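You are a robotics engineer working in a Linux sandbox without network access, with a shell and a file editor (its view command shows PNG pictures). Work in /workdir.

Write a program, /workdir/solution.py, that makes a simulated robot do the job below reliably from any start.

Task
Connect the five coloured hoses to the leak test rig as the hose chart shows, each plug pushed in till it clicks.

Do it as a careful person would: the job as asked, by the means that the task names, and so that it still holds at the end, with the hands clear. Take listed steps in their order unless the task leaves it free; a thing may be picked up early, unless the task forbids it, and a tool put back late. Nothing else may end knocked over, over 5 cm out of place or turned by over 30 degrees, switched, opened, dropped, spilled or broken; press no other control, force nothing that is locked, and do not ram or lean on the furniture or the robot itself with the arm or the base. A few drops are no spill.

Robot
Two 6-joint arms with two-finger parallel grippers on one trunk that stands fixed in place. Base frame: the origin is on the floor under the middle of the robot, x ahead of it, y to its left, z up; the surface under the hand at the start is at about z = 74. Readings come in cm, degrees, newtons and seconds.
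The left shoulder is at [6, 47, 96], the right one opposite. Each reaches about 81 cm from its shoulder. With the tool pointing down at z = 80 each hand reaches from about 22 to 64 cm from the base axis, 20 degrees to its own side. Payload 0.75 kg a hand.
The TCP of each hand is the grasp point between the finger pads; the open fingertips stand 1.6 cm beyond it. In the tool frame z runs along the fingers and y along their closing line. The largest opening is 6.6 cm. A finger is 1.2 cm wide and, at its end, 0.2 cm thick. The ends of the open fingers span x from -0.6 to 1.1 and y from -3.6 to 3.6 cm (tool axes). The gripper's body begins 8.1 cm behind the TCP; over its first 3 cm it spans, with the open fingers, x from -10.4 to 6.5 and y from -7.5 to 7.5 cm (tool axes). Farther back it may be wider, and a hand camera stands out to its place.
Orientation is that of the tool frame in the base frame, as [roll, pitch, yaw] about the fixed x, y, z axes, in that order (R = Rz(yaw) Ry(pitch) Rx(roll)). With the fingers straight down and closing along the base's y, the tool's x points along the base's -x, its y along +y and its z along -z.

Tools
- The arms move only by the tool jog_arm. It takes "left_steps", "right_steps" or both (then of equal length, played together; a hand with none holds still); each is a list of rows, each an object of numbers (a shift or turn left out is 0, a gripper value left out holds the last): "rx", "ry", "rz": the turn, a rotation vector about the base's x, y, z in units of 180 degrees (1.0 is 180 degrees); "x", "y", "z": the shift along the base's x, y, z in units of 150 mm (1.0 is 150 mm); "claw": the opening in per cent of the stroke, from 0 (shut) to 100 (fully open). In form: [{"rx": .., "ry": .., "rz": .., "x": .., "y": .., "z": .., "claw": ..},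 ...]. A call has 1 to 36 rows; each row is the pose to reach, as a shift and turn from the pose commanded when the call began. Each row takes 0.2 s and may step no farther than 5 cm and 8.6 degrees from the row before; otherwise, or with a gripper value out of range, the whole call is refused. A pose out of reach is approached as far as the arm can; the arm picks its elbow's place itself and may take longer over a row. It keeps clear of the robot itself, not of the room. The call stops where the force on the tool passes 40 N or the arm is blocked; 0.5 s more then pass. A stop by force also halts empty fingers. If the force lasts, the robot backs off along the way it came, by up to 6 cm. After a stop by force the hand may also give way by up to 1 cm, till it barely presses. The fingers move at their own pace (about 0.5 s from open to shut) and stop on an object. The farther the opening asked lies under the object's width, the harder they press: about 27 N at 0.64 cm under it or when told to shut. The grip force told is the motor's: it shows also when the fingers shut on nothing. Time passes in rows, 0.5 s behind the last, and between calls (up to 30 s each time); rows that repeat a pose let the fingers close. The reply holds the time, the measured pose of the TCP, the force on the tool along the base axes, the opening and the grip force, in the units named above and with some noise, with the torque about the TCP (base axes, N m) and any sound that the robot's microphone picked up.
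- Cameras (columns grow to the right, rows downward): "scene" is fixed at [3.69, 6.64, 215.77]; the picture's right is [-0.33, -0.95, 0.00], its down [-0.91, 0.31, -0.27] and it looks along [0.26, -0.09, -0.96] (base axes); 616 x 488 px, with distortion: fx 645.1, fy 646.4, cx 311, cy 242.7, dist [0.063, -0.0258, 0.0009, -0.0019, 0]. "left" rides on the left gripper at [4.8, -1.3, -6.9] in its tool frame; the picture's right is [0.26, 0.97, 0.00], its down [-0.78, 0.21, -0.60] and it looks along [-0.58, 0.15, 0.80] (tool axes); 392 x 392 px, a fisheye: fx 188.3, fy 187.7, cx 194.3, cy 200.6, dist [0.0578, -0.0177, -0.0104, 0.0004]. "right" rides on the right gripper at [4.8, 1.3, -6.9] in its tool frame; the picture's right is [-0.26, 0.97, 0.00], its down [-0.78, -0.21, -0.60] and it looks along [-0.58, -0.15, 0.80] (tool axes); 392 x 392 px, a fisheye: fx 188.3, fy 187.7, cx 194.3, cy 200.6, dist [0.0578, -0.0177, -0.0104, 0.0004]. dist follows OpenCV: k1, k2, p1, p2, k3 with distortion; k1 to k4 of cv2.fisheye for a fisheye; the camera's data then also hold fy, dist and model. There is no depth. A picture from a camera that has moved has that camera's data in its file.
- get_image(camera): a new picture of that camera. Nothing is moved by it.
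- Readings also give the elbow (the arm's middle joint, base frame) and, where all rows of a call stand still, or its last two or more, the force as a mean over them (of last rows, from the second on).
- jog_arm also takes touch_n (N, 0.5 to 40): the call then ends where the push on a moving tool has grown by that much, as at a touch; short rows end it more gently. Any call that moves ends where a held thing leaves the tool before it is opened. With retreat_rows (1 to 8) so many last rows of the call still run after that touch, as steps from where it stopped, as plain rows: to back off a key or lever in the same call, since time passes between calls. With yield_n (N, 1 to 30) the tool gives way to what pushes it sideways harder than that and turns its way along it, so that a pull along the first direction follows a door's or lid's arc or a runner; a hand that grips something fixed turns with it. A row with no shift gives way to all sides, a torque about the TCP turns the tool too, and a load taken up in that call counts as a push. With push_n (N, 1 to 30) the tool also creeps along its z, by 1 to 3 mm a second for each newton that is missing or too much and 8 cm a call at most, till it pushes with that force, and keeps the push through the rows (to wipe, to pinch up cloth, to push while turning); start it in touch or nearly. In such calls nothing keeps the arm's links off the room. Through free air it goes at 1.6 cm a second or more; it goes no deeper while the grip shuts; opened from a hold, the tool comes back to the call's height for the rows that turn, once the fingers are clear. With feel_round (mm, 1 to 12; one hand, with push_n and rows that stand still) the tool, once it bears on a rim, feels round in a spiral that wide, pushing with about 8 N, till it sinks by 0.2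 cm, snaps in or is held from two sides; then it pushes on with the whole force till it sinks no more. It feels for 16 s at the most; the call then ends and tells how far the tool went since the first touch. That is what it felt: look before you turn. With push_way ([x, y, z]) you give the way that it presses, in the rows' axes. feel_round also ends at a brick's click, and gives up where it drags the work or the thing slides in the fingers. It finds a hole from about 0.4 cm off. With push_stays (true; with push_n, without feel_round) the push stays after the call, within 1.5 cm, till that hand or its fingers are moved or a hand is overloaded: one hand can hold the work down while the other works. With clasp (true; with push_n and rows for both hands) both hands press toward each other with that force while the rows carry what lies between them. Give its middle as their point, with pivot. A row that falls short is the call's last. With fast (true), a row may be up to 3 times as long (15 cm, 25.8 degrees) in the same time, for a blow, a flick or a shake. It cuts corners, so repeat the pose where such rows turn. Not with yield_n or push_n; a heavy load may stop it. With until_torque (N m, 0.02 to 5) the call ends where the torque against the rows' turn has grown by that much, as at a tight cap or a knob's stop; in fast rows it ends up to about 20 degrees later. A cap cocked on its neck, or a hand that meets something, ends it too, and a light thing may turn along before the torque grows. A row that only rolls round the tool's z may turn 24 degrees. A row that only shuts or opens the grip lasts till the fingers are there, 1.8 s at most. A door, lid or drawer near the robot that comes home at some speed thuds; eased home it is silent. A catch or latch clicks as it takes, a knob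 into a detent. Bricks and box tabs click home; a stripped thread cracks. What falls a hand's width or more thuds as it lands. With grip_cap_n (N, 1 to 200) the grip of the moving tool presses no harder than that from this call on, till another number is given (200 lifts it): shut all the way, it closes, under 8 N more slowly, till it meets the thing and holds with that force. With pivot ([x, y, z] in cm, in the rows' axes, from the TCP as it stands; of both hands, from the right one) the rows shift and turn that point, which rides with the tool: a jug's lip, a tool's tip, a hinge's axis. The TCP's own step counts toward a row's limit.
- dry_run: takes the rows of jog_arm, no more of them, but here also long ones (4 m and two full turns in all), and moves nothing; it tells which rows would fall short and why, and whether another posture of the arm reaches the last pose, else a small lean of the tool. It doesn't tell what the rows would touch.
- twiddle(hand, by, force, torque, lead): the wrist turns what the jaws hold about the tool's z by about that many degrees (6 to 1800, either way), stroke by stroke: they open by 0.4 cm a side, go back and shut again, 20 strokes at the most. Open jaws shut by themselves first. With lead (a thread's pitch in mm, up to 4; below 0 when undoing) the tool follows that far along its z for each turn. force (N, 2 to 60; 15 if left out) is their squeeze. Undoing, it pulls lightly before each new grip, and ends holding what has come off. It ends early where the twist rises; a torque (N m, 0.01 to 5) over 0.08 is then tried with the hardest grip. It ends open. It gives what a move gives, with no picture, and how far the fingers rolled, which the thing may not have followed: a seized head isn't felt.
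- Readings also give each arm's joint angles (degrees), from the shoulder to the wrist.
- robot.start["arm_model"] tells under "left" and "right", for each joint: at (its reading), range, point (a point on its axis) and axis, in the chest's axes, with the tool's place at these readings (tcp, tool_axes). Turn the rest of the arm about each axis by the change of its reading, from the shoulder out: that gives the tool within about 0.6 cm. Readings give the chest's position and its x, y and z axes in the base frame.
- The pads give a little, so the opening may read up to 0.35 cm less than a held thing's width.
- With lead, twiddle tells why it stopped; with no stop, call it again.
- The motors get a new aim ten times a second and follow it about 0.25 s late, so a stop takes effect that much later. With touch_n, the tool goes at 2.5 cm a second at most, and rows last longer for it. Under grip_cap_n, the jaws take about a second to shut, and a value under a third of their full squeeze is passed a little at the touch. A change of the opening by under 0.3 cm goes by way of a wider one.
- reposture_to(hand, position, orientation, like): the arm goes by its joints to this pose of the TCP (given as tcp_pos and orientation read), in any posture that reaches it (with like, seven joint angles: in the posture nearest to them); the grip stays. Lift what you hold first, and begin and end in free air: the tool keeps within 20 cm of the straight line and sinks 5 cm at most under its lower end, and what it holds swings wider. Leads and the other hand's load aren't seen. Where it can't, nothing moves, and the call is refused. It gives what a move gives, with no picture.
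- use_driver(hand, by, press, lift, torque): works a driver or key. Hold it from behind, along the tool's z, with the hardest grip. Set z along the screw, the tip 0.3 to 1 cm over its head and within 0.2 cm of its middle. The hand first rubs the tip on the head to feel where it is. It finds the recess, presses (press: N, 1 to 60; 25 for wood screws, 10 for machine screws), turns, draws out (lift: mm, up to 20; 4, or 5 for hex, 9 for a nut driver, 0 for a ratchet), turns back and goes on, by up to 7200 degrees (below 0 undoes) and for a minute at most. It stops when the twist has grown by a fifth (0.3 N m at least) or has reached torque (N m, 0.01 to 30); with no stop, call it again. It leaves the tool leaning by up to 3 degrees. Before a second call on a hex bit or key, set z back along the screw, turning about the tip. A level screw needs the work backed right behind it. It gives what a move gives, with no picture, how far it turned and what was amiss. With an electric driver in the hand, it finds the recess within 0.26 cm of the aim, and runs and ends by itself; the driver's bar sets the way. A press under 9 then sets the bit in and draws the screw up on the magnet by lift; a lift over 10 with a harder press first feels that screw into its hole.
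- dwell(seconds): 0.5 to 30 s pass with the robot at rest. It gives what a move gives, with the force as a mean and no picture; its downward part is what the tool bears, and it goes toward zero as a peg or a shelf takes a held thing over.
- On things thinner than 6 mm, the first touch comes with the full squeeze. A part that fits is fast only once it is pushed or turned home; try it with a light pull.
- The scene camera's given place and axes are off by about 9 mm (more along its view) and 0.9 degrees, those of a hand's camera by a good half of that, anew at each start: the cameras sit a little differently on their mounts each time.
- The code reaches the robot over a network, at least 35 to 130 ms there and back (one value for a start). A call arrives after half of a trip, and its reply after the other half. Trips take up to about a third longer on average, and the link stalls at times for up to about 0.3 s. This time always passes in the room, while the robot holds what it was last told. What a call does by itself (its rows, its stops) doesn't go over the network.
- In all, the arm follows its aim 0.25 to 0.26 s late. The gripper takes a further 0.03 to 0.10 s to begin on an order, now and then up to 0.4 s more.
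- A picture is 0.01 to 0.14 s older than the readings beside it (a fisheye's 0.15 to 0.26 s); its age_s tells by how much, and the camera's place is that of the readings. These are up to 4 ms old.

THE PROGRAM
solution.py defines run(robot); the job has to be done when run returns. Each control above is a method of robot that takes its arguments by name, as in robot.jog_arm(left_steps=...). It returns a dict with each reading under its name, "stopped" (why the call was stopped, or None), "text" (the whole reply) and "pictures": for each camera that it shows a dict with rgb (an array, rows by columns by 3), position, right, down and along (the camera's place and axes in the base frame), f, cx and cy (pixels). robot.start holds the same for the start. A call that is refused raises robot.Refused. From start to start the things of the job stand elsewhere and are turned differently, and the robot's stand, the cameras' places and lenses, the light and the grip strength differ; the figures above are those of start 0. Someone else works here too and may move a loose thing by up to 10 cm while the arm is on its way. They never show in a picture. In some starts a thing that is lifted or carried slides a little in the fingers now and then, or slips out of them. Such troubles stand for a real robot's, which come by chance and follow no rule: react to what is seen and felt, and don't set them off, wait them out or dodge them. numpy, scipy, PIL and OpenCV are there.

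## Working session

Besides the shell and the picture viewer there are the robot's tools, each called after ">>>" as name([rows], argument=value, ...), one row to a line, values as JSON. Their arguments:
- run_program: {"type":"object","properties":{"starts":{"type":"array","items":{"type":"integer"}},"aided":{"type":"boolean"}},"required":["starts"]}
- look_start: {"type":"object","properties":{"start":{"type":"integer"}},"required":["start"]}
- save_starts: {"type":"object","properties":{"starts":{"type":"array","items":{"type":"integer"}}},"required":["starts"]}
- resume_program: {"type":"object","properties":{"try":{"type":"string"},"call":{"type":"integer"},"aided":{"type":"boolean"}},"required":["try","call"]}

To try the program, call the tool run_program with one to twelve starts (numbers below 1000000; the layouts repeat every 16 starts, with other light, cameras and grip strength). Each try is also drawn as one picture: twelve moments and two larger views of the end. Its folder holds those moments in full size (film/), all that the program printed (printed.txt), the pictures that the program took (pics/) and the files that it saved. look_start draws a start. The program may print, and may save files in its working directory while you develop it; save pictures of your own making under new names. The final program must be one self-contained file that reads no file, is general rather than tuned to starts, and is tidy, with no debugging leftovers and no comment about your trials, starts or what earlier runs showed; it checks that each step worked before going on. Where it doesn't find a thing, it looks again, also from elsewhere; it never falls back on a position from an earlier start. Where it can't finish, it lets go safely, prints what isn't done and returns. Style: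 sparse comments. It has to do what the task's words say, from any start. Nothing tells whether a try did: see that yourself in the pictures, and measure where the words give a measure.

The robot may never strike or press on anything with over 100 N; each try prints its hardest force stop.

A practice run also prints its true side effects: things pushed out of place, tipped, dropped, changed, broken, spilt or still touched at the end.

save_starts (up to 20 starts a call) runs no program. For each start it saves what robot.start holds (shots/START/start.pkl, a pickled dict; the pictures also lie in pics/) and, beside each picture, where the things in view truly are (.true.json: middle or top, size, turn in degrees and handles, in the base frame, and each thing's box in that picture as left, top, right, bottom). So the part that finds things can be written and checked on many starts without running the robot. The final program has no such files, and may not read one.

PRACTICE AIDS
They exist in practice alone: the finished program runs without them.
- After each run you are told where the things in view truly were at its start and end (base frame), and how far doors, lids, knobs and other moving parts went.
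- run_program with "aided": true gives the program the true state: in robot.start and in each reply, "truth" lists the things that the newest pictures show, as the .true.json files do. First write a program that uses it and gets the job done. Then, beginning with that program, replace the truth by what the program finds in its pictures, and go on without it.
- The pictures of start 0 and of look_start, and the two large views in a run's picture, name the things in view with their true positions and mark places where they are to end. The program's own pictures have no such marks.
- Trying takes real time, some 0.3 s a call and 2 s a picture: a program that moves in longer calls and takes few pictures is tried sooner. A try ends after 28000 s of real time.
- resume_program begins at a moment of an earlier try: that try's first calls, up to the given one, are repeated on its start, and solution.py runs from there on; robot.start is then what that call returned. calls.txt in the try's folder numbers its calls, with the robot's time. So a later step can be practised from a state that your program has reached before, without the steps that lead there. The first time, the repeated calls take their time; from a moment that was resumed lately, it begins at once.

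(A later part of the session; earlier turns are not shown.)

```bash
cd /workdir && cat src/0_head.py src/1_arm.py src/2_view.py
```

```text
"""Connects five hoses to the leak test rig as its chart shows. Units: cm, N; angles in radians unless named."""
import itertools

import cv2
import numpy as np
from scipy.spatial import ConvexHull, KDTree
from scipy.spatial.transform import Rotation

X, Y, Z = np.eye(3)
DEG = np.pi / 180


class Failed(Exception):
    pass


def turn(vector):
    return Rotation.from_rotvec(vector).as_matrix()


def angle(matrix):
    return Rotation.from_matrix(matrix).as_rotvec()


def norm(v):
    return np.linalg.norm(v, axis=-1)


def unit(v):
    return v / (norm(v)[..., None] + 1e-12)


def dot(a, b):
    return (a * b).sum(-1)


def beyond(value, limit):
    return np.maximum(value - limit, 0)


def wrapped(degrees):
    return (degrees + 180) % 360 - 180


def about(axis, degrees):
    return turn(np.multiply.outer(np.radians(degrees), axis))


def tool_axes(tilt, heading=0.0, roll=0.0):
    """Fingers down, leaned forward by tilt, rolled about the heading (degrees)."""
    return about(Z, heading) @ about(X, roll) @ about(Y, 180 - tilt)


def between(a, b, count):
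    way = angle(b[1] @ a[1].T)
    return [(a[0] + k * (b[0] - a[0]), turn(k * way) @ a[1]) for k in np.linspace(0, 1, count + 1)[1:]]


def cheapest(costs, extra, most=60):
    """The least of costs[k] + extra(k) and its k; extra is worked out only where it can matter."""
    best = np.inf, None
    for k in np.argsort(costs)[:most]:
        if costs[k] + 0.2 >= best[0]:
            break
        total = costs[k] + extra(k)
        if total < best[0]:
            best = total, k
    return best


# ---------------------------------------------------------------- arm

JOINTS = [0, 1, 3, 4, 5, 6]
STROKE = 6.6
STICTION = np.array([0.3, 0.72, 0.33, 0.1, 0.1, 0.17]) * DEG
STIFFNESS = np.array([150, 350, 350, 55, 100, 20]) / DEG


class Arm:
    """One arm in the frame of its own readings; aims are advanced by what the soft joints lag."""

    def __init__(self, robot, side):
        self.robot, self.side = robot, side
        model, chest = robot.start["arm_model"][side], np.array(robot.start["chest position"])
        self.zero = np.radians(model["at"])[JOINTS]
        self.limits = np.radians(model["range"])[JOINTS]
        self.points = np.array(model["point"])[JOINTS] + chest
        self.axes = np.array(model["axis"])[JOINTS]
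        self.tool = np.array(model["tcp"]) + chest, turn(angle(np.array(model["tool_axes"]).T))
        self.wrist = (self.points[4] - self.tool[0]) @ self.tool[1]
        self.links = norm(self.points[[1, 4]] - self.points[2])
        self.sag = np.array([0, -1.25, -0.6, 0, 0, 0]) * DEG
        self.clicks, self.astray = 0, True
        self.read(robot.start)
        self.aim = self.p, self.R

    def read(self, reply):
        self.stopped = reply.get("stopped")
        self.clicks += "snap" in str(reply.get("heard"))
        self.p = np.array(reply[self.side + "_tcp_pos"])
        self.R = Rotation.from_euler("xyz", reply[self.side + "_orientation"], degrees=True).as_matrix()
        self.force = np.array(reply[self.side + "_force"])
        self.opening = reply[self.side + "_opening"]
        told = np.radians(reply[self.side + "_joint angles"])[JOINTS]
        solved = self.inverse(self.p, self.R, told)
        self.q = told if solved is None else solved

    def forward(self, q):
        R, shift, axes, points = np.eye(3), np.zeros(3), [], []
        for axis, point, step in zip(self.axes, self.points, turn(self.axes * (q - self.zero)[:, None])):
            axes.append(R @ axis)
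            points.append(R @ point + shift)
            shift = shift + R @ (point - step @ point)
            R = R @ step
        p, axes = R @ self.tool[0] + shift, np.array(axes)
        return p, R @ self.tool[1], np.r_[np.cross(axes, p - points).T, axes.T]

    def inverse(self, p, R, q):
        weight = np.array([1, 1, 1, 20, 20, 20])
        for _ in range(30):
            at, turned, jacobian = self.forward(q)
            error, jacobian = np.r_[p - at, angle(R @ turned.T)] * weight, jacobian * weight[:, None]
            if norm(error) < 1e-3:
                return q
            step = np.linalg.solve(jacobian.T @ jacobian + 0.01 * np.eye(6), jacobian.T @ error)
            q = q + step * min(1, 0.5 / abs(step).max())
        return None

    def reserve(self, p, R):
        """How much farther the wrist could be from the shoulder."""
        return sum(self.links) - norm(p + R @ self.wrist - self.points[1])

    def effort(self, p, R):
        """How awkward these poses are for the joints; infinite where the arm should not go."""
        (upper, fore), way, fingers = self.links, p + R @ self.wrist - self.points[1], R[..., 2]
        length, out = norm(way)[..., None], unit(way)
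        up = unit(Z - out * out[..., 2:])
        dip = np.arccos(np.clip((fore ** 2 + length ** 2 - upper ** 2) / (2 * fore * length), -1, 1))
        forearm, under = out * np.cos(dip) - up * np.sin(dip), -out * np.sin(dip) - up * np.cos(dip)
        hinge, reserve = unit(np.cross(forearm, fingers)), self.reserve(p, R)
        bend, swing, spin = (np.degrees(np.arccos(np.clip(dot(a, b), -1, 1))) for a, b in (
            (forearm, fingers), (hinge, np.cross(forearm, under)), (hinge, R[..., 1])))
        cost = beyond(4.5, reserve) ** 2 / 3 + beyond(22, bend) ** 2 / 30 + beyond(swing, 90) ** 2 / 300
        return np.where((reserve > 1) & (bend > 8) & (bend < 116) & (swing < 130) & (spin < 160), cost, np.inf)

    def reposture(self, p, R):
        euler = Rotation.from_matrix(R).as_euler("xyz", degrees=True)
        self.read(self.robot.reposture_to(hand=self.side, position=list(map(float, p)), orientation=euler.tolist(),
                                          like=np.insert(self.zero / DEG, 2, 0).tolist()))
        self.astray = bool(self.stopped)
        self.aim = self.slack() if self.stopped else (np.array(p, float), R)

    def slack(self):
        """The aim at which the arm stays where it is and presses on nothing."""
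        return self.forward(self.q + self.sag)[:2]

    def lag(self):
        aimed = self.inverse(*self.aim, self.q)
        return np.zeros(6) if aimed is None else aimed - self.q - self.sag

    def advance(self, p, R, wrench):
        """The aim that takes up the joints' friction toward this pose, and the aim that gets the tool there."""
        q, lag = self.inverse(p, R, self.q), self.lag()
        if q is None or self.reserve(p, R) < 0.3:
            raise Failed(f"the {self.side} arm does not reach")
        share, grip = np.clip((q - self.q) / (0.12 * DEG), -1, 1), np.clip(lag, -STICTION, STICTION)
        friction = share * STICTION + (1 - abs(share)) * grip
        strain = 0 if wrench is None else self.forward(self.q)[2].T @ wrench / STIFFNESS
        return [self.forward(aim + self.sag + friction)[:2] for aim in (self.q + lag - grip, q + strain)]

    def move(self, poses, pace=3.5, opening=None, wrench=None):
        """Goes through the poses; a wrench is given where the tool is to end in touch, exerting it."""
        before = self.inverse(*poses[-2], self.q) if len(poses) > 1 else self.q
        braced, last = self.advance(*poses[-1], wrench)
        short = len(poses) == 1 and norm(poses[0][0] - self.p) < 2.5
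        stops = [braced] if short and norm(braced[0] - self.aim[0]) > 0.25 else []
        path = (stops or [self.aim]) + [(p + 0.8 * Z, R) for p, R in poses[:-1]] + [last]
        legs = [(a, b[0] - a[0], angle(b[1] @ a[1].T)) for a, b in zip(path, path[1:])]
        marks = np.cumsum([0] + [max(norm(d) / pace, norm(w) / (7.5 * DEG), 1e-3) for _, d, w in legs])
        steps = np.r_[0.5, np.ones(int(marks[-1])), 0.5] if marks[-1] > 0.4 else np.ones(1)
        for at in np.interp(np.cumsum(steps) / steps.sum() * marks[-1], marks, np.arange(len(marks))):
            leg = min(int(at), len(legs) - 1)
            (p, R), d, w = legs[leg]
            stops.append((p + (at - leg) * d, turn((at - leg) * w) @ R))
        for first in range(0, len(stops), 36):
            self.play(stops[first:first + 36], opening)
            if self.stopped:
                raise Failed(f"the {self.side} arm stopped: {self.stopped}")
        if wrench is None and before is not None:
            sense = np.sign(self.q - before) * (abs(self.q - before) > 0.15 * DEG)
            miss = np.clip(self.lag() - sense * STICTION, -DEG, DEG) * abs(sense)
            self.sag = np.clip(self.sag + 0.5 * miss, -4 * DEG, 4 * DEG)

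    def play(self, stops, opening=None):
        rows = []
        for p, R in stops:
            values = np.r_[(p - self.aim[0]) / 15, angle(R @ self.aim[1].T) / np.pi]
            rows.append(dict(zip(("x", "y", "z", "rx", "ry", "rz"), values.tolist())))
            if opening is not None:
                rows[-1]["claw"] = float(np.clip(100 * opening / STROKE, 0, 100))
        self.read(self.robot.jog_arm(**{self.side + "_steps": rows}))
        self.aim = stops[-1]
        if self.stopped or norm(self.aim[0] - self.p) > 12:
            self.aim, self.astray = self.slack(), True

    def grip(self, opening):
        self.play([self.aim], opening)

    def relax(self):
        self.play(between(self.aim, self.slack(), 3))


# ---------------------------------------------------------------- pictures and shapes

def blur(image, sigma):
    return cv2.GaussianBlur(np.asarray(image, np.float32), (0, 0), sigma)


def grow(mask, pixels):
    disc = cv2.getStructuringElement(cv2.MORPH_ELLIPSE, (2 * pixels + 1,) * 2)
    return cv2.dilate(mask.astype(np.uint8), disc) > 0


def sample(image, pixels):
    flat = np.asarray(pixels, np.float32).reshape(-1, 2)
    table = np.pad(flat, ((0, -len(flat) % 512), (0, 0))).reshape(-1, 512, 2)
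    values = cv2.remap(np.asarray(image, np.float32), table, None, cv2.INTER_LINEAR)
    return values.reshape(-1, *image.shape[2:])[:len(flat)].reshape(pixels.shape[:-1] + image.shape[2:])


def lattice(*ranges):
    return np.stack(np.meshgrid(*ranges, indexing="ij"), -1).reshape(-1, len(ranges)).astype(float)


def spread(half, step):
    return step * np.arange(-round(half / step), round(half / step) + 1)


def prism(x_range, radius, sides):
    """Corners of a prism along x, with one pair of them on the y axis."""
    x, phi = lattice(x_range, np.arange(sides) * 2 * np.pi / sides).T
    return np.c_[x, radius * np.cos(phi), radius * np.sin(phi)]


class Solid:
    def __init__(self, corners, colour=(0, 0, 0)):
        self.planes = np.unique(ConvexHull(corners).equations.round(4), axis=0).astype(np.float32)
        self.middle = np.mean(corners, 0)
        self.radius = norm(corners - self.middle).max()
        self.colour = colour


def cast(solids, origin, rays):
    """For each ray: the distance to the first solid, that solid's index (or -1) and its normal."""
    flat = rays.reshape(-1, 3).astype(np.float32)
    depth, which, normal = np.full(len(flat), 1e4), np.full(len(flat), -1), np.zeros_like(flat)
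    for k, solid in enumerate(solids):
        way = (solid.middle - origin).astype(np.float32)
        clear = way @ way - solid.radius ** 2
        near = np.flatnonzero(flat @ way > (np.sqrt(clear) if clear > 0 else -np.inf))
        slope = solid.planes[:, :3] @ flat[near].T + np.float32(1e-9)
        reach = -(solid.planes @ np.r_[origin, 1]).astype(np.float32)[:, None] / slope
        entries = np.where(slope < 0, reach, 0)
        entry = entries.max(0)
        hit = entry < np.minimum(np.where(slope > 0, reach, 1e4).min(0), depth[near])
        near = near[hit]
        depth[near], which[near], normal[near] = entry[hit], k, solid.planes[entries[:, hit].argmax(0), :3]
    return depth.reshape(rays.shape[:-1]), which.reshape(rays.shape[:-1]), normal.reshape(rays.shape)


# Finger points as (tool x, distance outward from the pad, tool z).
FINGER_EDGES = np.array([[[0.61, 0.1, 1.6], [1.21, 1.49, -1.48]], [[-2.8, 0.69, -5.13], [-0.42, 0.03, 1.45]]])
FINGER_PARTS = [np.array(part) for part in (
    [[0.65, 0, 1.65], [0.65, 0.15, 1.65], [-0.42, 0, 1.55], [1.55, 2.2, -3], [-2, 2.2, -3], [-3, 0.72, -5.7],
     [2.05, 0.78, -5.7]],
    [[1.5, 2.1, -2.9], [1.5, 3.3, -3.3], [1.85, 4, -4.1], [2.1, 3.9, -5.3], [2.4, 2.9, -8], [2.4, 1.2, -8],
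     [2.05, 0.9, -5.7], [-2, 2.1, -2.9], [-2.2, 3.3, -3.2], [-2.5, 4.1, -4.1], [-3, 4.2, -5.3], [-3.6, 3.5, -8],
     [-3.6, 1, -8], [-3, 0.8, -5.7]])]


def on_finger(points, side, opening):
    return (points + Y * opening / 2) * [1, side, 1]


class Camera:
    """A hand's fisheye; place and axes are in the tool frame."""

    def __init__(self, picture, arm):
        self.focal, self.centre = np.array([picture["f"], picture["fy"]]), np.array([picture["cx"], picture["cy"]])
        self.terms = np.r_[np.asarray(picture["dist"])[::-1], 1]
        self.place = (picture["position"] - arm.p) @ arm.R
        self.axes = turn(angle(arm.R.T @ np.array([picture[k] for k in ("right", "down", "along")]).T))
        flat = (np.dstack(np.indices(picture["rgb"].shape[:2])[::-1]) - self.centre) / self.focal
        angles = np.linspace(0, 1.3, 500)
        off_axis = np.interp(norm(flat), angles * np.polyval(self.terms, angles ** 2), angles)
        self.rays = np.dstack([unit(flat) * np.sin(off_axis)[..., None], np.cos(off_axis)]) @ self.axes.T
        self.field = (off_axis < 63 * DEG) & (self.rays[..., 2] > 0.2)
        self.field[[0, -1]] = self.field[:, [0, -1]] = False

    def pixels(self, ways):
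        ways = ways @ self.axes
        side = np.hypot(ways[..., 0], ways[..., 1]) + 1e-9
        off_axis = np.arctan2(side, ways[..., 2])
        scale = off_axis * np.polyval(self.terms, np.minimum(off_axis, 1.3) ** 2) / side
        return self.centre + self.focal * ways[..., :2] * scale[..., None]

    def calibrate(self, shots):
        """Finds the camera's true place from the outlines of the open fingers in (rgb, opening) shots."""
        along = np.linspace(0.05, 0.95, 12)[:, None]
        for step, width in ((0.2, 4), (0.07, 2), (0.025, 1.2)):
            places, score = self.place + lattice(*[spread(n * step, step) for n in (7, 7, 10)]), 0
            for (rgb, opening), side, edge in itertools.product(shots, (-1, 1), FINGER_EDGES):
                shade = blur(np.sqrt(rgb.mean(2)), 0.8)
                a, b = on_finger(edge, side, opening)
                points = a + along * (b - a)
                tangent = unit(np.gradient(self.pixels(points - self.place), axis=0))
                out = tangent[:, ::-1] * [side * width, -side * width]
                pixels = self.pixels(points - places[:, None])
                score = score + np.clip(sample(shade, pixels + out) - sample(shade, pixels - out), -1, 5).mean(1)
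            self.place = places[np.argmax(score)]

    def unhidden(self, opening):
        fingers = [Solid(on_finger(part, side, opening)) for part in FINGER_PARTS for side in (-1, 1)]
        return self.field & ~grow(cast(fingers, self.place, self.rays)[1] >= 0, 3)


class View:
    """A picture with the pose (p, R) of the tool that took it, in the rig's frame."""

    def __init__(self, camera, rgb, opening, p, R):
        self.camera, self.rgb, self.p, self.R = camera, rgb.astype(np.float32), p, R
        self.free = camera.unhidden(opening)

    @property
    def eye(self):
        return self.p + self.R @ self.camera.place

    def rays(self):
        return self.camera.rays @ self.R.T

    def pixels(self, points):
        return self.camera.pixels((points - self.eye) @ self.R)
```

```bash
cd /workdir && cat src/3_rig.py src/4_plugs.py
```

```text
# ---------------------------------------------------------------- rig
# The rig's frame: x = 0 in the front of its boxes, y = 0 in their middle, z = 0 on the table.

DARK, SLATE, LIGHT, AZURE = (65, 66, 68), (96, 107, 116), (171, 172, 174), (60, 95, 140)
BOXES = [("SILENCER", 5.75, 36.82, 30.1, 9.06, DARK), ("REGULATOR", 6.59, 27.92, 20.14, 9.99, SLATE),
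         ("FILL VALVE", 7.7, 17.22, 0.8, 10.5, LIGHT), ("LEAK SENSOR", 9.8, -1.85, -18.12, 13.96, AZURE),
         ("SEAL HEAD", 6.26, -20.8, -28.2, 10.14, LIGHT), ("TANK", 3.76, -29.94, -37.46, 9.06, SLATE)]
PORTS = [("VENT", 2.62, 33.5), ("AIR", 1.67, 24), ("EXHAUST", 4.4, 14.5), ("SUPPLY", 3.7, 9), ("OUT", 1.95, 3.5),
         ("INLET", 2.85, -4.5), ("TEST", 2.37, -10), ("REFERENCE", 4.63, -15.5), ("PART", 2.49, -24.5),
         ("VOLUME", 4.02, -33.75)]
SOCKETS = np.array([[-1.23, y, 4.93] for _, _, y in PORTS])
TEXELS = 30


def draw_front():
    front = np.zeros((15 * TEXELS, 80 * TEXELS, 3), np.float32)

    def area(left, right, top, bottom):
        return front[round((15 - top) * TEXELS):round((15 - bottom) * TEXELS),
                     round((40 - left) * TEXELS):round((40 - right) * TEXELS)]

    def write(text, width, y, z):
        sizes = {"I ": 0.28, "FLT": 0.61, "EPSVXY": 0.667, "OG": 0.78, "M": 0.83}
        ends = np.cumsum([0] + [next((w for k, w in sizes.items() if letter in k), 0.722) for letter in text])
        em = width / (ends[-1] - 0.07)
        ends = y + (ends[-1] / 2 - ends) * em
        for letter, left, right in zip(text, ends, ends[1:]):
            glyph = cv2.putText(np.zeros((120, 120), np.uint8), letter, (20, 95), cv2.FONT_HERSHEY_SIMPLEX, 3, 255, 15)
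            u, v, w, h = cv2.boundingRect(glyph)
            if w:
                bearing = em * (0.015 if letter in "ATVXY" else 0.035)
                patch = area(left - bearing, right + bearing, z + 0.344 * em, z - 0.344 * em)
                ink = cv2.resize(glyph[v:v + h, u:u + w], patch.shape[1::-1], interpolation=cv2.INTER_AREA) / 255
                patch += ink[..., None] * ((35 if patch.mean() > 125 else 255) - patch)

    for title, width, left, right, _, colour in BOXES:
        area(left + 0.5, right - 0.5, 15, 0)[:] = colour
        write(title, width, (left + right) / 2, 8.34)
    for label, width, y in PORTS:
        write(label, width, y, 6.87)
    area(-5.04, -15.0, 13.17, 9.71)[:] = 195, 190, 150
    return blur(front, 0.8)


FRONT = draw_front()
RIG = ([Solid(lattice((0, 8.44), box[2:4], (0.5, box[4])), box[5]) for box in BOXES]
       + [Solid(lattice((-0.4, 9), (-39.2, 39.2), (0, 0.88)), (125, 120, 119)),
          Solid(lattice((-0.63, -0.47), (-39.2, 39.2), (0.65, 0.87)), (194,) * 3),
          Solid(lattice((-3, 9), (-41, 41), (-1, 0)), (170,) * 3)]
       + [Solid(socket + part[:, [0, 2, 1]], (grey,) * 3) for socket in SOCKETS for part, grey in (
           (prism((0, 1), 0.97, 16), 171), (prism((-0.01, 0.1), 0.37, 12), 71),
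           (prism((0.46, 1.3), 1.2, 6), 119))])


def render_rig(view):
    """The rig as the view should show it: colours, the points seen, and where they can be trusted."""
    rays = view.rays()
    depth, which, normal = cast(RIG, view.eye, rays)
    points = view.eye + np.minimum(depth, 60)[..., None] * rays
    shade = 1 - 0.45 * abs(normal[..., 1]) + 0.02 * normal[..., 2]
    rgb = np.array([solid.colour for solid in RIG])[which] * shade[..., None]
    x, y, z = np.moveaxis(points, -1, 0)
    front = (which >= 0) & (which < len(BOXES)) & (normal[..., 0] < -0.5)
    if front.any():
        rgb[front] = sample(FRONT, np.c_[40 - y[front], 15 - z[front]] * TEXELS - 0.5)
    digits = (abs(y + 10) < 4.5) & (abs(z - 11.4) < 0.95)
    return rgb, points, (which >= 0) & (z > -0.01) & ~digits & ~((x > 1.5) & (z > 8.5))


def contrast(rgb, mask, sigma):
    """Band-passed log colours of even local strength, blind to exposure and colour cast."""
    mask = mask.astype(np.float32)[..., None]

    def mean(image, s):
        return blur(image * mask, s).reshape(image.shape) / (blur(mask, s)[..., None] + 1e-4)

    level = np.log(mean(rgb, sigma) + 25)
    band = level - mean(level, 2.5 * sigma)
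    return mask * band / np.sqrt(mean((band ** 2).sum(2, keepdims=True), 3 * sigma) + 0.006)


def shrink(image, factor):
    return cv2.resize(np.asarray(image, np.float32), None, fx=1 / factor, fy=1 / factor, interpolation=cv2.INTER_AREA)


def search_rig(view, usable, shifts, sigma):
    rgb, points, known = render_rig(view)
    model, seen = contrast(rgb, known, sigma), np.dstack([contrast(view.rgb, usable, sigma), usable])
    marks = known & view.camera.field & (norm(model) > 0.4)
    if not marks.any():
        return
    points, model = (part[marks][::1 + marks.sum() // 1500] for part in (points, model))
    scores = []
    for batch in np.array_split(shifts, 1 + len(shifts) // 200):
        found = sample(seen, view.pixels(points - batch[:, None]))
        scores += list((found[..., :3] * model).sum((1, 2)) / (found[..., 3] @ norm(model) ** 2 + 30) ** 0.75)
    view.p = view.p + shifts[np.argmax(scores)]


def align_rig(view, usable, start, doubt, levels):
    """Moves the view's pose till the rig matches; returns the correlation and the pose's information matrix."""
    match, information = 0, np.zeros((6, 6))
    for factor, sigma in levels:
        rgb, points, known = render_rig(view)
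        known &= view.camera.field
        if (known & usable).sum() < 300:
            return 0, np.zeros((6, 6))
        points = points[known]
        pixels, flow = view.pixels(points), np.zeros(known.shape + (2, 6), np.float32)
        ways = list(np.eye(3)) + [np.cross(axis, points - view.p) for axis in np.eye(3)]
        flow[known] = np.stack([(view.pixels(points - 1e-3 * way) - pixels) * 1e3 for way in ways], -1)
        flow, rgb = flow[factor // 2::factor, factor // 2::factor] / factor, shrink(rgb, factor)
        for _ in range(4):
            warped = np.zeros(known.shape + (4,), np.float32)
            warped[known] = sample(np.dstack([view.rgb, usable]), view.pixels(points))
            warped = shrink(warped, factor)
            mask = warped[..., 3] > 0.95
            model, seen = contrast(rgb, mask, sigma), contrast(warped[..., :3], mask, sigma)
            inner = ~grow(~mask, 1)
            weight = (1 / (1 + (blur(norm(seen - model) ** 2, 2 * sigma) / 0.4) ** 2))[inner]
            dv, du = (slope[inner] for slope in np.gradient((model + seen) / 2, axis=(0, 1)))
            jacobian = (du[..., None] * flow[inner][:, None, 0] + dv[..., None] * flow[inner][:, None, 1])
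            weighted = (jacobian * weight[:, None, None]).reshape(-1, 6).T / (15 * sigma ** 2)
            information, prior = weighted @ jacobian.reshape(-1, 6), np.diag(1 / np.square(doubt))
            gone = np.r_[view.p - start[0], angle(view.R @ start[1].T)]
            step = -np.linalg.solve(information + prior, weighted @ (seen - model)[inner].ravel() + prior @ gone)
            view.p, view.R = view.p + step[:3], turn(step[3:]) @ view.R
            match = (seen * model).sum() / np.sqrt((seen ** 2).sum() * (model ** 2).sum() + 1)
    return match, information


# ---------------------------------------------------------------- plugs
# A plug's frame: x toward its nose; ferrule from -2.5, six-sided body from -1.7 to 1.1, nose to 2.5.

COLOURS = ("black", "blue", "green", "red", "yellow")
NOSE, LYING, MIDDLE = 2.5, 0.8, -0.35 * X
BODY = prism((-1.65, 0.95), 0.89, 6)
CORE = np.concatenate([prism(np.linspace(-1.4, 0.7, 5), radius, 6) for radius in (0.3, 0.65)])
FACES = np.array([[0, np.cos(a), np.sin(a), -0.77] for a in (np.arange(6) + 0.5) * 60 * DEG]
                 + [[-1, 0, 0, -1.65], [1, 0, 0, -0.95]])
EDGES = np.array([[k, k + 6, k, (k - 1) % 6] for k in range(6)]
                 + [[6 * end + k, 6 * end + (k + 1) % 6, k, 6 + end] for end in (0, 1) for k in range(6)])


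class Plug:
    def __init__(self, colour, pose, quality):
        self.colour, self.pose, self.quality = colour, pose, quality
        self.p, (self.roll, self.pitch, self.heading) = pose[:3], wrapped(pose[3:])
        self.R = Rotation.from_euler("xyz", pose[3:], degrees=True).as_matrix()


def others(colour):
    return [other for other in COLOURS if other != colour]


def frames(poses):
    return poses[..., :3], Rotation.from_euler("xyz", poses[..., 3:], degrees=True).as_matrix()


def balanced(view):
    """The picture relative to the colour and the local brightness of the table."""
    rays = view.rays()
    x, y, _ = np.moveaxis(view.eye + rays * view.eye[2] / np.maximum(-rays[..., 2:], 1e-3), -1, 0)
    table = view.free & (x < -1.5) & (x > -29) & (abs(y) < 48)
    rgb = blur(view.rgb / (np.median(view.rgb[table if table.sum() > 500 else view.free], 0) + 1), 0.6)
    bare = table & (rgb.min(2) > 0.6) & (np.ptp(rgb, axis=2) < 0.12)
    sums = cv2.resize(blur(shrink(np.dstack([rgb.mean(2) * bare, bare]), 4), 5), bare.shape[::-1]) + 0.02
    return rgb * sums[..., 1:] / sums[..., :1]


def tint(rgb, colour):
    r, g, b = np.moveaxis(rgb, -1, 0)
    if colour == "black":
        return np.clip(0.75 - 2 * rgb.max(-1) + rgb.min(-1), 0, None)
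    return np.clip({"blue": b - np.maximum(r, 2 * g - b), "green": g - np.maximum(r, b), "red": r - np.maximum(g, 2 * g - b),
                    "yellow": np.minimum(r, g) - b - abs(r - g) / 2}[colour], 0, None)


def painted(rgb, colour):
    return tint(rgb, colour) > (0.15 if colour == "black" else 0.05 + 0.18 * rgb.max(-1))


def outline_score(view, image, poses, width):
    """Mean step of the image across the body's outline for each pose; pixels that are NaN do not count."""
    places, axes = frames(poses)
    width = max(width * view.camera.focal[0] / norm(places[0] - view.eye), 1.1 + 3 * width)
    corners = view.pixels(places[:, None] + BODY @ axes.transpose(0, 2, 1))
    facing = np.einsum("nij,ni->nj", axes, view.eye - places) @ FACES[:, :3].T + FACES[:, 3] > 0
    n, edge = np.nonzero(facing[:, EDGES[:, 2]] != facing[:, EDGES[:, 3]])
    a, b = corners[n, EDGES[edge, 0]], corners[n, EDGES[edge, 1]]
    out = unit(b - a)[:, ::-1] * [width, -width]
    out *= np.sign(((a - corners.mean(1)[n]) * out).sum(1, keepdims=True))
    pixels = a + np.array([0.125, 0.375, 0.625, 0.875])[:, None, None] * (b - a)
    step = np.nan_to_num(sample(image, pixels - out) - sample(image, pixels + out), nan=0.25).mean(0)
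    return np.bincount(n, step * norm(b - a), len(places)) / (np.bincount(n, norm(b - a), len(places)) + 1e-9)


def maximise(score, start, scatter, rounds=10, count=250):
    random = np.random.default_rng(0)
    trials = start + scatter * random.normal(size=(2 * count, len(start)))
    for _ in range(rounds):
        scores = score(trials)
        best = trials[np.argsort(-scores)[:count // 8]]
        trials = best[:8].mean(0) + random.normal(size=(count, len(best))) @ (best - best.mean(0)) * 1.2 / len(best) ** 0.5
        trials[0] = best[0]
    return best[0], scores.max()


def paint_image(view, rgb, usable, colour, place):
    """1 where the colour is as strong as at the place, 0 on the table, NaN where something else is in the way."""
    spots = view.pixels(place + lattice(*[spread(0.5, 0.25)] * 2, [0]))
    glare = np.clip(np.median(sample(rgb, spots)) / 0.45, 1, 1.3) if colour == "black" else 1
    image = tint(rgb / glare, colour)
    level = np.percentile(sample(image, spots), 65)
    foreign = np.any([painted(rgb, other) for other in others(colour)], 0) & ~painted(rgb, colour)
    return np.where(usable & ~foreign, np.minimum(image / max(level, 0.1), 1), np.nan).astype(np.float32)


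def fit_plug(shots, colour, start, doubt):
    """The plug that best suits these (view, paint image) shots; its quality is that in the last one."""
    def score(poses):
        return (sum(outline_score(*shot, poses, width) for shot in shots)
                - 0.03 * np.sqrt(1 + ((poses - start) / doubt) ** 2).sum(1))

    pose = start
    for width, scatter in ((0.25, [0.35, 0.35, 0.35, 1, 8, 8]), (0.1, [0.15, 0.15, 0.15, 10, 3, 4])):
        pose, _ = maximise(score, pose, np.minimum(scatter, doubt), 8, 160)
    (view, image), (p, R) = shots[-1], frames(pose)
    core = sample(image, view.pixels(p + CORE @ R.T))
    flaws = 1.5 * beyond((core < 0.3).mean(), 0.07) + beyond(np.isnan(core).mean(), 0.3) * (0.8 if colour == "black" else 0.2)
    flaws += 0.4 * beyond(norm(p - view.eye) / view.eye[2], 1.55)
    return Plug(colour, pose, outline_score(view, image, pose[None], 0.3)[0] - flaws)


def follow_hose(view, image, plug, steps):
    """Rows of (x, y, z, heading toward the plug) along the hose from the plug's tail, and how well it shows."""
    paths, scores = np.r_[plug.p - NOSE * plug.R[:, 0], plug.heading][None, None], np.zeros(1)
    for _ in range(steps):
        old, bend = lattice(range(len(paths)), spread(24, 8)).astype(int).T
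        headings = paths[old, -1, 3] + bend
        axes = about(Z, headings)
        points = paths[old, -1, :3] - 0.6 * axes[..., 0]
        points[:, 2] = 0.8 * points[:, 2] + 0.06
        left, middle, right = (sample(image, view.pixels(points + k * axes[..., 1])) for k in (-0.6, 0, 0.6))
        scores = scores[old] + np.nan_to_num(middle - np.nan_to_num(left + right) / 2, nan=0.15) - (bend / 45) ** 2
        best = np.argsort(-scores)[:60]
        paths, scores = np.hstack([paths[old], np.c_[points, headings][:, None]])[best], scores[best]
    return paths[0], scores[0] / steps


def orient(view, image, plug):
    """Turns the plug round if its hose shows at the other end."""
    turned = Plug(plug.colour, np.r_[plug.p + 2 * plug.R @ MIDDLE, -plug.roll, -plug.pitch, plug.heading + 180], plug.quality)
    return max(plug, turned, key=lambda way: follow_hose(view, image, way, 6)[1] + 0.1 * way.R[0, 0])


def find_plugs(view, usable, colours=COLOURS, middle=(-17, 0), half=(17, 48)):
    """Plugs that lie on the table, the clearest first."""
    xs, ys = (centre + spread(extent, 0.125) for centre, extent in zip(middle, half))
    rgb, patch = balanced(view), lattice(xs, ys, [LYING]).reshape(len(xs), len(ys), 3)
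    top = sample(np.dstack([rgb, usable]), view.pixels(patch))
    seen = (top[..., 3] > 0.9) & (patch[..., 0] < -0.8)
    bare, plugs = seen & ~np.any([painted(top[..., :3], colour) for colour in COLOURS], 0), []
    trials = lattice(spread(0.9, 0.3), spread(0.9, 0.3), [0], [0], [0], np.arange(-90, 90, 12))
    trials[:, :3] -= frames(trials)[1] @ MIDDLE
    for colour in colours:
        share = np.mean([painted(gain * top[..., :3], colour) & seen for gain in (0.95, 0.88, 0.8)], 0)
        density = blur(share, 4) / (blur(np.maximum(share, bare), 4) + 0.1) * (blur(bare, 14) > 0.15)
        peaks = (density > 0.62) & (density == cv2.dilate(density, np.ones((15, 15))))
        peaks &= grow(painted(1.3 * top[..., :3], colour) & seen, 7)
        places = []
        for place in patch[peaks][np.argsort(-density[peaks])]:
            if len(places) < 8 and all(norm(place - other) > 1 for other in places):
                places.append(place)
                image, poses = paint_image(view, rgb, usable, colour, place), trials + np.r_[place, 0, 0, 0]
                scores = outline_score(view, image, poses, 0.35)
                if scores.max() > 0.27:
                    plug = fit_plug([(view, image)], colour, poses[scores.argmax()], [2, 2, 0.15, 15, 3, 40])
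                    plugs.append(orient(view, image, plug))
    return distinct(plug for plug in sorted(plugs, key=lambda plug: -plug.quality) if plug.quality > 0.33)


def distinct(plugs):
    kept = []
    for plug in plugs:
        if all(other.colour != plug.colour or norm(other.p - plug.p) > 1.6 for other in kept):
            kept.append(plug)
    return kept


def plug_shadow(view, plugs):
    """Pixels that plugs at these (place, axes) may cover."""
    solids = [Solid(p + prism((-2.6, 1.3), 1.1, 8) @ R.T) for p, R in plugs]
    return cast(solids, view.eye, view.rays())[1] >= 0


def hose_points(view, usable, cells, ends):
    """Points over these cells where a hose shows; ends tells for each colour how many of its plugs are in the rig."""
    rgb, points = balanced(view), [np.zeros((0, 3))]
    lying, arching = (np.c_[cells, np.interp(cells[:, 0], (-19, -12, -6), heights)]
                      for heights in ((0.5, 0.5, 0.5), (0.5, 3.2, 4.9)))
    for colour, count in ends.items():
        mask = painted(1.15 * rgb, colour) & usable
        for layer in ([lying], [lying, arching], [arching])[count]:
            points.append(layer[sample(mask, view.pixels(layer)) > 0.5])
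    return np.concatenate(points)


def between_fingers(view, held, colours):
    """Pixels of these colours where a hose would show that lies across the held plug."""
    def region(corners):
        return cast([Solid(held[0] + corners @ held[1].T)], view.camera.place, view.camera.rays)[1] == 0

    rgb, seen = balanced(view), np.zeros_like(view.free)
    for colour in colours:
        if colour == "black":
            beside = region(lattice((-3.5, -2), (-1.5, 1.5), (0, 1))) & ~region(1.1 * BODY)
            zone = (region(0.85 * BODY) | beside) & view.free & ~region(prism((-3.2, -1.6), 0.62, 8))
            seen |= zone & (rgb.max(2) < 0.42) & (np.ptp(rgb, axis=2) < 0.25 * rgb.max(2))
        else:
            seen |= region(lattice((-1.2, 2), (-1.1, 1.1), (0.3, 2.2))) & (tint(rgb, colour) > 0.02 + 0.18 * rgb.max(2))
    return ~grow(~seen, 1)


def rim(x, radius, degrees, roll=None):
    """Points on a rim of the plug by their angle from above, with outward ways; six-sided if a roll is given."""
    face = degrees if roll is None else np.round((degrees - roll) / 60) * 60 + roll
    phi, face = np.radians(degrees), np.radians(face)
    radius = radius / np.cos(phi - face)
    return np.c_[0 * phi + x, radius * np.sin(phi), radius * np.cos(phi)], np.c_[0 * phi, np.sin(face), np.cos(face)]


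def plug_marks(view, colour, roll):
    """Edges and bright rims of a plug seen from behind: (image, is a bright line, weight, rim)."""
    rgb = balanced(view)
    light, white = np.log(rgb.mean(2) + 0.1), np.log(rgb.min(2) + 0.15)
    paint = -light if colour == "black" else 2 * tint(rgb, colour) / (rgb.max(2) + 0.3)
    top = np.arange(-75, 76, 10)
    return [(paint, False, 1, rim(0.95, 0.77, top, roll)),
            (paint, False, 0.7, rim(-1.65, 0.77, np.r_[85:150:10, -85:-150:-10], roll)),
            (-paint, False, 0.3, rim(-1.72, 0.45, spread(90, 15))),
            (light, True, 0.7, rim(-1.66, 0.73, top, roll)),
            (white, True, 1, rim(-2.48, 0.42, spread(100, 12.5)))]


def marks_score(view, marks, places, axes):
    total = 0
    for image, bright_line, weight, (points, ways) in marks:
        middle, outside = (view.pixels(places[:, None] + at @ axes.transpose(0, 2, 1))
                           for at in (points, points + 0.05 * ways))
        out = unit(outside - middle) * (2.5 if bright_line else 1.5)
        inner, outer = sample(image, middle - out), sample(image, middle + out)
        strength = 2 * sample(image, middle) - inner - outer - abs(inner - outer) / 2 if bright_line else inner - outer
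        total = total + weight * np.arcsinh(strength / 0.2).mean(1)
    return total


def fit_held(view, colour, held, opening):
    """The held plug's (place, axes) in the tool frame, sought near the given ones, and how well it shows."""
    marks = plug_marks(view, colour, 30 if opening < 1.57 else 0)
    place, axes, doubt = view.p + view.R @ held[0], view.R @ held[1], np.array([0.25, 0.03, 0.12, 5, 3, 0.7])

    def score(poses):
        shifts, turns = frames(poses)
        return (marks_score(view, marks, place + shifts @ axes.T, axes @ turns)
                - 0.06 * np.sqrt(1 + (poses / doubt) ** 2).sum(1))

    pose, quality = max((maximise(score, np.r_[along, np.zeros(5)], [0.3, 0.06, 0.2, 5, 5, 1], 12)
                         for along in (-0.7, -0.2, 0.2, 0.7, 1.3)), key=lambda fit: fit[1])
    shift, turned = frames(pose * [1, 1, 1, 0, 1, 1])
    return (held[0] + held[1] @ shift, held[1] @ turned), quality


# ---------------------------------------------------------------- chart

DOTS = np.array([23.2, 16.5, 9.8, 5.9, 2.1, -3.4, -7.2, -11, -17.1, -23.2])


def chart_colours(view):
    """The colours of the chart's row of dots, which stand for the sockets from left to right; None if unclear."""
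    zs, ys = np.arange(10, 28, 0.2), np.arange(-48, 48, 0.2)
    plane = lattice([22], zs, ys)[:, [0, 2, 1]].reshape(len(zs), len(ys), 3)
    sheet = sample(view.rgb * view.free[..., None], view.pixels(plane))
    sheet = (sheet + 5) / (cv2.morphologyEx(blur(sheet, 1), cv2.MORPH_CLOSE, np.ones((21, 21))) + 5)
    disc = cv2.getStructuringElement(cv2.MORPH_ELLIPSE, (5, 5))
    blots = blur(cv2.morphologyEx(1 - sheet.min(2), cv2.MORPH_OPEN, disc), 2.5)
    blots -= np.maximum(np.roll(blots, 9, 1), np.roll(blots, -9, 1))

    def cells(rows):
        y, z, scale, slope, skew = rows.T[..., None]
        return np.stack([y + scale * DOTS + skew * (DOTS ** 2 - 200) - ys[0], z + slope * DOTS - zs[0]], -1) / 0.2

    def score(rows):
        return sample(blots, cells(rows)).mean(1)

    rows = lattice(spread(20, 0.5), 19 + spread(5, 0.5), 1 + spread(0.15, 0.03), spread(0.06, 0.03), spread(0.004, 0.002))
    row, _ = maximise(score, rows[score(rows).argmax()], [0.3, 0.3, 0.015, 0.015, 0.001])
    dots = sample(blur(sheet, 1.5), cells(row[None]))[0]
    tints = np.array([tint(dots, colour) for colour in COLOURS])
    names = [COLOURS[k] for k in tints.argmax(0)]
    clear = tints.max(0).min() > 0.08 and sample(blots, cells(row[None])).min() > 0.1
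    return names if clear and all(names.count(colour) == 2 for colour in COLOURS) else None
```

```bash
cd /workdir && cat src/5_hand.py
```

```text
# ---------------------------------------------------------------- hand

BENCH = np.array([55.0, 0, 74])
HOLD = 1.15 * Z
TRAVEL, WALL = 8, -58
SEATED = SOCKETS - 1.1 * X
HAND_POINTS = np.r_[lattice([-10.4, 6.5], [-4, 0, 4], [-8.1]), lattice([-4, 0, 4], [-7.5, 7.5], [-8.1]),
                    lattice([-3, 2], [-5.8, 0, 5.8], [-4.5])]
BLOCKS = np.array([(front, box[2], box[3], top) for box, topper in zip(BOXES, (13.5, 14.5, 14, 14, 12, 17))
                   for front, top in ((0, box[4]), (2, topper))])
FINGERS = [Solid(part) for part in FINGER_PARTS]
TILTS = np.array([0, 8, 15, 20, 25, 30, 35, 40])


def nominal_hold(tilt, along=-0.3, reverse=0):
    """The (place, axes) in the tool frame of a plug gripped this far ahead of its middle."""
    axes = tool_axes(tilt).T @ about(Z, reverse)
    return HOLD - along * axes[:, 0], axes


def carrying(held, point, heading=0.0, roll=0.0):
    """The tool pose that has the held plug level at this point."""
    R = about(Z, heading) @ about(X, roll) @ held[1].T
    return point - R @ held[0], R


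def backed(pose, distance):
    return pose[0] - distance * pose[1][..., 2], pose[1]


def crowding(p, R, opening=3, ports=()):
    """A cost for the hand coming near table, wall, rig or the plugs in these ports; infinite where it may hit them."""
    x, y, z = np.moveaxis(p[..., None] + R @ HAND_POINTS.T, -2, 0)[..., None]
    front, left, right, top = BLOCKS.T
    gap = np.minimum(np.maximum.reduce([front - x, y - left, right - y, z - top]), np.minimum(z, y - WALL)).min((-1, -2))
    knobs = np.vstack([SOCKETS + 0.8 * X] + [SEATED[port] + np.outer((0.5, -0.7, -1.7), X) for port in ports])
    knobs = (knobs - p[..., None, :]) @ R
    knobs[..., 1] = abs(knobs[..., 1]) - np.asarray(opening)[..., None] / 2
    room = np.min([(knobs @ part.planes[:, :3].T + part.planes[:, 3]).max(-1) for part in FINGERS], (0, -1)) - 0.9
    return np.where((gap > 0.5) & (room > -0.1), 2 * beyond(2, gap) ** 2 + 8 * beyond(0.7, room) ** 2, np.inf)


class Grasp:
    """A way to take a lying plug: the tool's pose, the ways to it and up from it, and how the plug is then held."""

    def __init__(self, pose, litter, opening, tilt, along, reverse, lift):
        self.pose, self.opening, (p, R) = pose, opening, pose
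        place, axes = nominal_hold(tilt, along, reverse)
        self.held = place - lift * axes[:, 2], axes
        across, aside, _ = ((litter[litter[:, 2] > 1.5] - p) @ R).T
        offsets = spread(1.2, 0.4)
        meets = np.exp(-across ** 2 / 3 - (aside - offsets[:, None]) ** 2 / 0.5).sum(1)
        self.dodge = offsets[np.argmin(meets + abs(offsets))] * unit(R[:, 1] * [1, 1, 0])
        centre, back = p + R @ self.held[0], 1.3 * self.dodge - 2 * R @ axes[:, 0]
        out = p + back - beyond((centre + back)[0], -7.8) * X
        self.way_in = [backed((p + self.dodge, R), distance) for distance in (12, 6)]
        self.way_out = [(out + 0.3 * Z, R), (out + max(TRAVEL - centre[2], 1) * Z, R)]


class Hand:
    """An arm with its camera, moved in the rig's frame; each look at the rig corrects its readings."""

    def __init__(self, robot, side, filled):
        self.robot, self.side, self.sign, self.filled = robot, side, 1 if side == "left" else -1, filled
        self.arm = Arm(robot, side)
        self.camera = Camera(robot.start["pictures"][side], self.arm)
        self.origin, self.facing, self.held = BENCH, np.eye(3), None
        self.error, self.usual, self.sureness = np.zeros(6), np.zeros(6), np.zeros((6, 6))

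    def pose(self, error=None):
        error = self.error if error is None else error
        return (self.arm.p - self.origin) @ self.facing + error[:3], turn(error[3:]) @ self.facing.T @ self.arm.R

    def reading(self, p, R):
        return self.origin + (p - self.error[:3]) @ self.facing.T, self.facing @ turn(-self.error[3:]) @ R

    def station(self, x, y, z, tilt):
        """A pose x from the rig's front, y from the robot's middle to this hand's side, z over the table."""
        return np.array([x, ((BENCH - self.origin) @ self.facing)[1] + self.sign * y, z]), tool_axes(tilt)

    def move(self, *poses, **how):
        self.arm.move([self.reading(*pose) for pose in poses], **how)

    def settle(self, pose, tolerance):
        for _ in range(3):
            self.move(pose, pace=1.5)
            if norm(self.pose()[0] - pose[0]) < tolerance:
                break

    def take(self, grasp, shift):
        """Comes down with the fingers shut, so that no hose gets between them, opens just over the thing and grips it."""
        p, R = grasp.pose[0] + shift, grasp.pose[1]
        over = backed((p, R), 1.9 / -R[2, 2])
        self.move((over[0] + grasp.dodge, R), pace=1.5)
        if grasp.dodge.any():
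            self.move(over, opening=grasp.opening)
        else:
            self.arm.grip(grasp.opening)
        self.settle(backed((p, R), 1), 0.25)
        self.move((p, R), wrench=np.zeros(6))
        self.arm.grip(0)
        return p, R

    def park(self, y=20):
        pose = self.station(-17, y, 21, 8)
        if norm(self.pose()[0] - pose[0]) > 3:
            self.move(pose, pace=4.5, opening=STROKE)
        if self.arm.astray:
            self.arm.reposture(*self.reading(*pose))

    def let_go(self):
        self.held = None
        self.arm.grip(max(2.8, self.arm.opening))
        p, R = self.pose()
        self.move(backed((p, R), max(4, (12 - p[2]) / -R[2, 2])), pace=2)

    def snap(self):
        self.arm.read(self.robot.dwell(seconds=0.5))
        return self.robot.get_image(camera=self.side)["pictures"][self.side]["rgb"]

    def locate(self, rgb):
        """Searches the whole bench for the rig."""
        view = View(self.camera, rgb, self.arm.opening, *self.pose())
        start = view.p, view.R
        search_rig(view, view.free, lattice(spread(12, 3), spread(18, 1), spread(4, 1)), 3)
        match, _ = align_rig(view, view.free, start, [10] * 3 + [5 * DEG] * 3, ((4, 1), (4, 1), (2, 1), (1, 1.2)))
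        return view if match > 0.6 else None

    def look(self):
        """A view placed by the rig in it."""
        view = View(self.camera, self.snap(), self.arm.opening, *self.pose(self.usual))
        start, doubt = (view.p, view.R), np.array([0.5] * 3 + [1.2 * DEG] * 3)
        plugs = [(SEATED[port], np.eye(3)) for port in self.filled]
        held = [(view.p + view.R @ self.held[0], view.R @ self.held[1])] if self.held else []
        rgb = balanced(view)
        hoses = painted(rgb, "red") | painted(rgb, "green") | (tint(rgb, "yellow") > 0.3)
        usable = view.free & ~grow(hoses, 2) & ~plug_shadow(view, plugs + held)
        for reach in (1, 2.7):
            view.p, view.R = start
            search_rig(view, usable, reach * lattice(spread(1, 1), spread(1.5, 0.25), spread(1.5, 0.25)), 2.5)
            levels = [(2, 1.2)] * round(reach) + [(1, 1.2)] * 2
            view.match, information = align_rig(view, usable, start, doubt, levels)
            if view.match > 0.5:
                break
        p, R = self.pose(np.zeros(6))
        error = np.r_[view.p - p, angle(view.R @ R.T)]
        view.placed = view.match > 0.5 and norm((error - self.usual) / doubt) < 9
        if view.placed:
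            weight = np.linalg.inv(np.linalg.inv(information + 1e-3 * np.eye(6)) + np.diag((doubt / 2) ** 2))
            self.sureness = 0.75 * self.sureness + weight
            self.usual = self.usual + np.linalg.solve(self.sureness + np.diag(doubt ** -2), weight @ (error - self.usual))
            self.error = error
        view.p, view.R = self.pose()
        view.usable = view.free & ~plug_shadow(view, plugs)
        return view

    def reserve(self, point):
        return self.arm.reserve(*self.reading(point, tool_axes(0)))

    def effort(self, p, R, opening=3):
        return self.arm.effort(*self.reading(p, R)) + crowding(p, R, opening, self.filled)

    def way_effort(self, *poses):
        steps = [step for a, b in zip(poses, poses[1:]) for step in between(a, b, 6)]
        return self.effort(*map(np.array, zip(*steps)), 2).max()

    def peer(self, point):
        """Looks down on the point from as nearly above as the arm reaches."""
        back, aside, tilt, heading = lattice(np.arange(0, 16, 2), np.arange(0, 21, 2), (0, 8, 16), (0, 20, 40)).T
        R = tool_axes(tilt, -self.sign * heading)
        eyes = np.c_[min(point[0] - 1, -10) - back, point[1] + self.sign * aside, 19 + 0 * back]
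        p, middle = eyes - R @ self.camera.place, R @ self.camera.axes[:, 2]
        cost = np.hypot(back, aside) / 2 + heading / 25 + 20 * beyond(0.78, dot(unit(point - eyes), middle))
        best = np.argmin(cost + self.effort(p, R))
        self.move((p[best], R[best]), pace=4.5, opening=STROKE)
        return self.look()

    def plan_insertion(self, held, port):
        """The least effort of putting a plug so held into the port, and the roll for it."""
        rolls = -self.sign * np.arange(-10, 36, 5)
        costs = abs(rolls) / 15 + abs(rolls / 22) ** 3 + np.maximum(
            *(self.effort(*carrying(held, SEATED[port] - gap * X, 0, rolls), 2.8) for gap in (0, 3.5)))
        return costs.min(), rolls[costs.argmin()]

    def way_to_port(self, held, port):
        front = carrying(held, SOCKETS[port] - (NOSE + 2) * X, 0, self.plan_insertion(held, port)[1])
        return [(front[0] + (TRAVEL - SOCKETS[port, 2]) * Z - X, front[1]), front]

    def plan_grasp(self, plug, port=None, litter=np.zeros((0, 3)), whim=0):
        """The cheapest (cost, grasp), fit for the port if one is given; whim varies the choice after failures."""
        skews = np.array([0, -15, 15, -30, 30])
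        options = lattice(TILTS, (0, -12, 12, -24, 24), skews, (0, 180) if port is None else [0], (-0.3, -1, 0.3), (3, 2.4))
        tilt, roll, skew, reverse, along, opening = options.T
        cost = ((roll / 14) ** 2 + (skew / 20) ** 2 + 1.5 * abs(along + 0.3) + 2 * beyond(along, 0) + 2 * (3 - opening)
                + min(whim, 3) * np.random.default_rng(whim).random(len(options)) ** 0.3 * 2)
        heading, opening = plug.heading + skew + reverse, opening + abs(skew) / 35
        R = tool_axes(tilt, heading, roll)
        lift = beyond(opening / 2 * np.sin(abs(roll) * DEG) + 0.55, plug.p[2])
        p = plug.p + np.outer(along, plug.R[:, 0]) - R @ HOLD - lift[:, None] * tool_axes(0, heading, roll)[..., 2]
        ahead, aside, _ = np.moveaxis((litter - (p + R @ HOLD)[:, None]) @ about(Z, heading), -1, 0)
        under = (np.clip(1.5 - abs(ahead + 0.2), 0, 0.5) * np.clip(abs(aside) - 0.4, 0, 0.4)
                 * np.clip(opening[:, None] / 2 + 0.55 - abs(aside), 0, 0.5))
        cost += under @ np.where(litter[:, 2] < 2.4, 6, 1.2) + 30 * beyond(lift, 0.25) + self.effort(p, R, opening)
        if port is None:
            cost += abs(tilt - 15) / 20
        else:
            entering = np.array([self.plan_insertion(nominal_hold(option), port)[0] for option in TILTS])
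            cost += abs(tilt - 29) / 5 + entering[np.searchsorted(TILTS, tilt)]

        def grasp(k):
            return Grasp((p[k], R[k]), litter, opening[k], tilt[k], along[k], reverse[k], lift[k])

        def ways(k):
            way = grasp(k)
            onward = [] if port is None else self.way_to_port(way.held, port)
            return self.way_effort(self.station(-17, 20, 21, 8), *way.way_in, way.pose, *way.way_out, *onward) / 2

        total, best = cheapest(cost, ways)
        return total, None if best is None else grasp(best)
```

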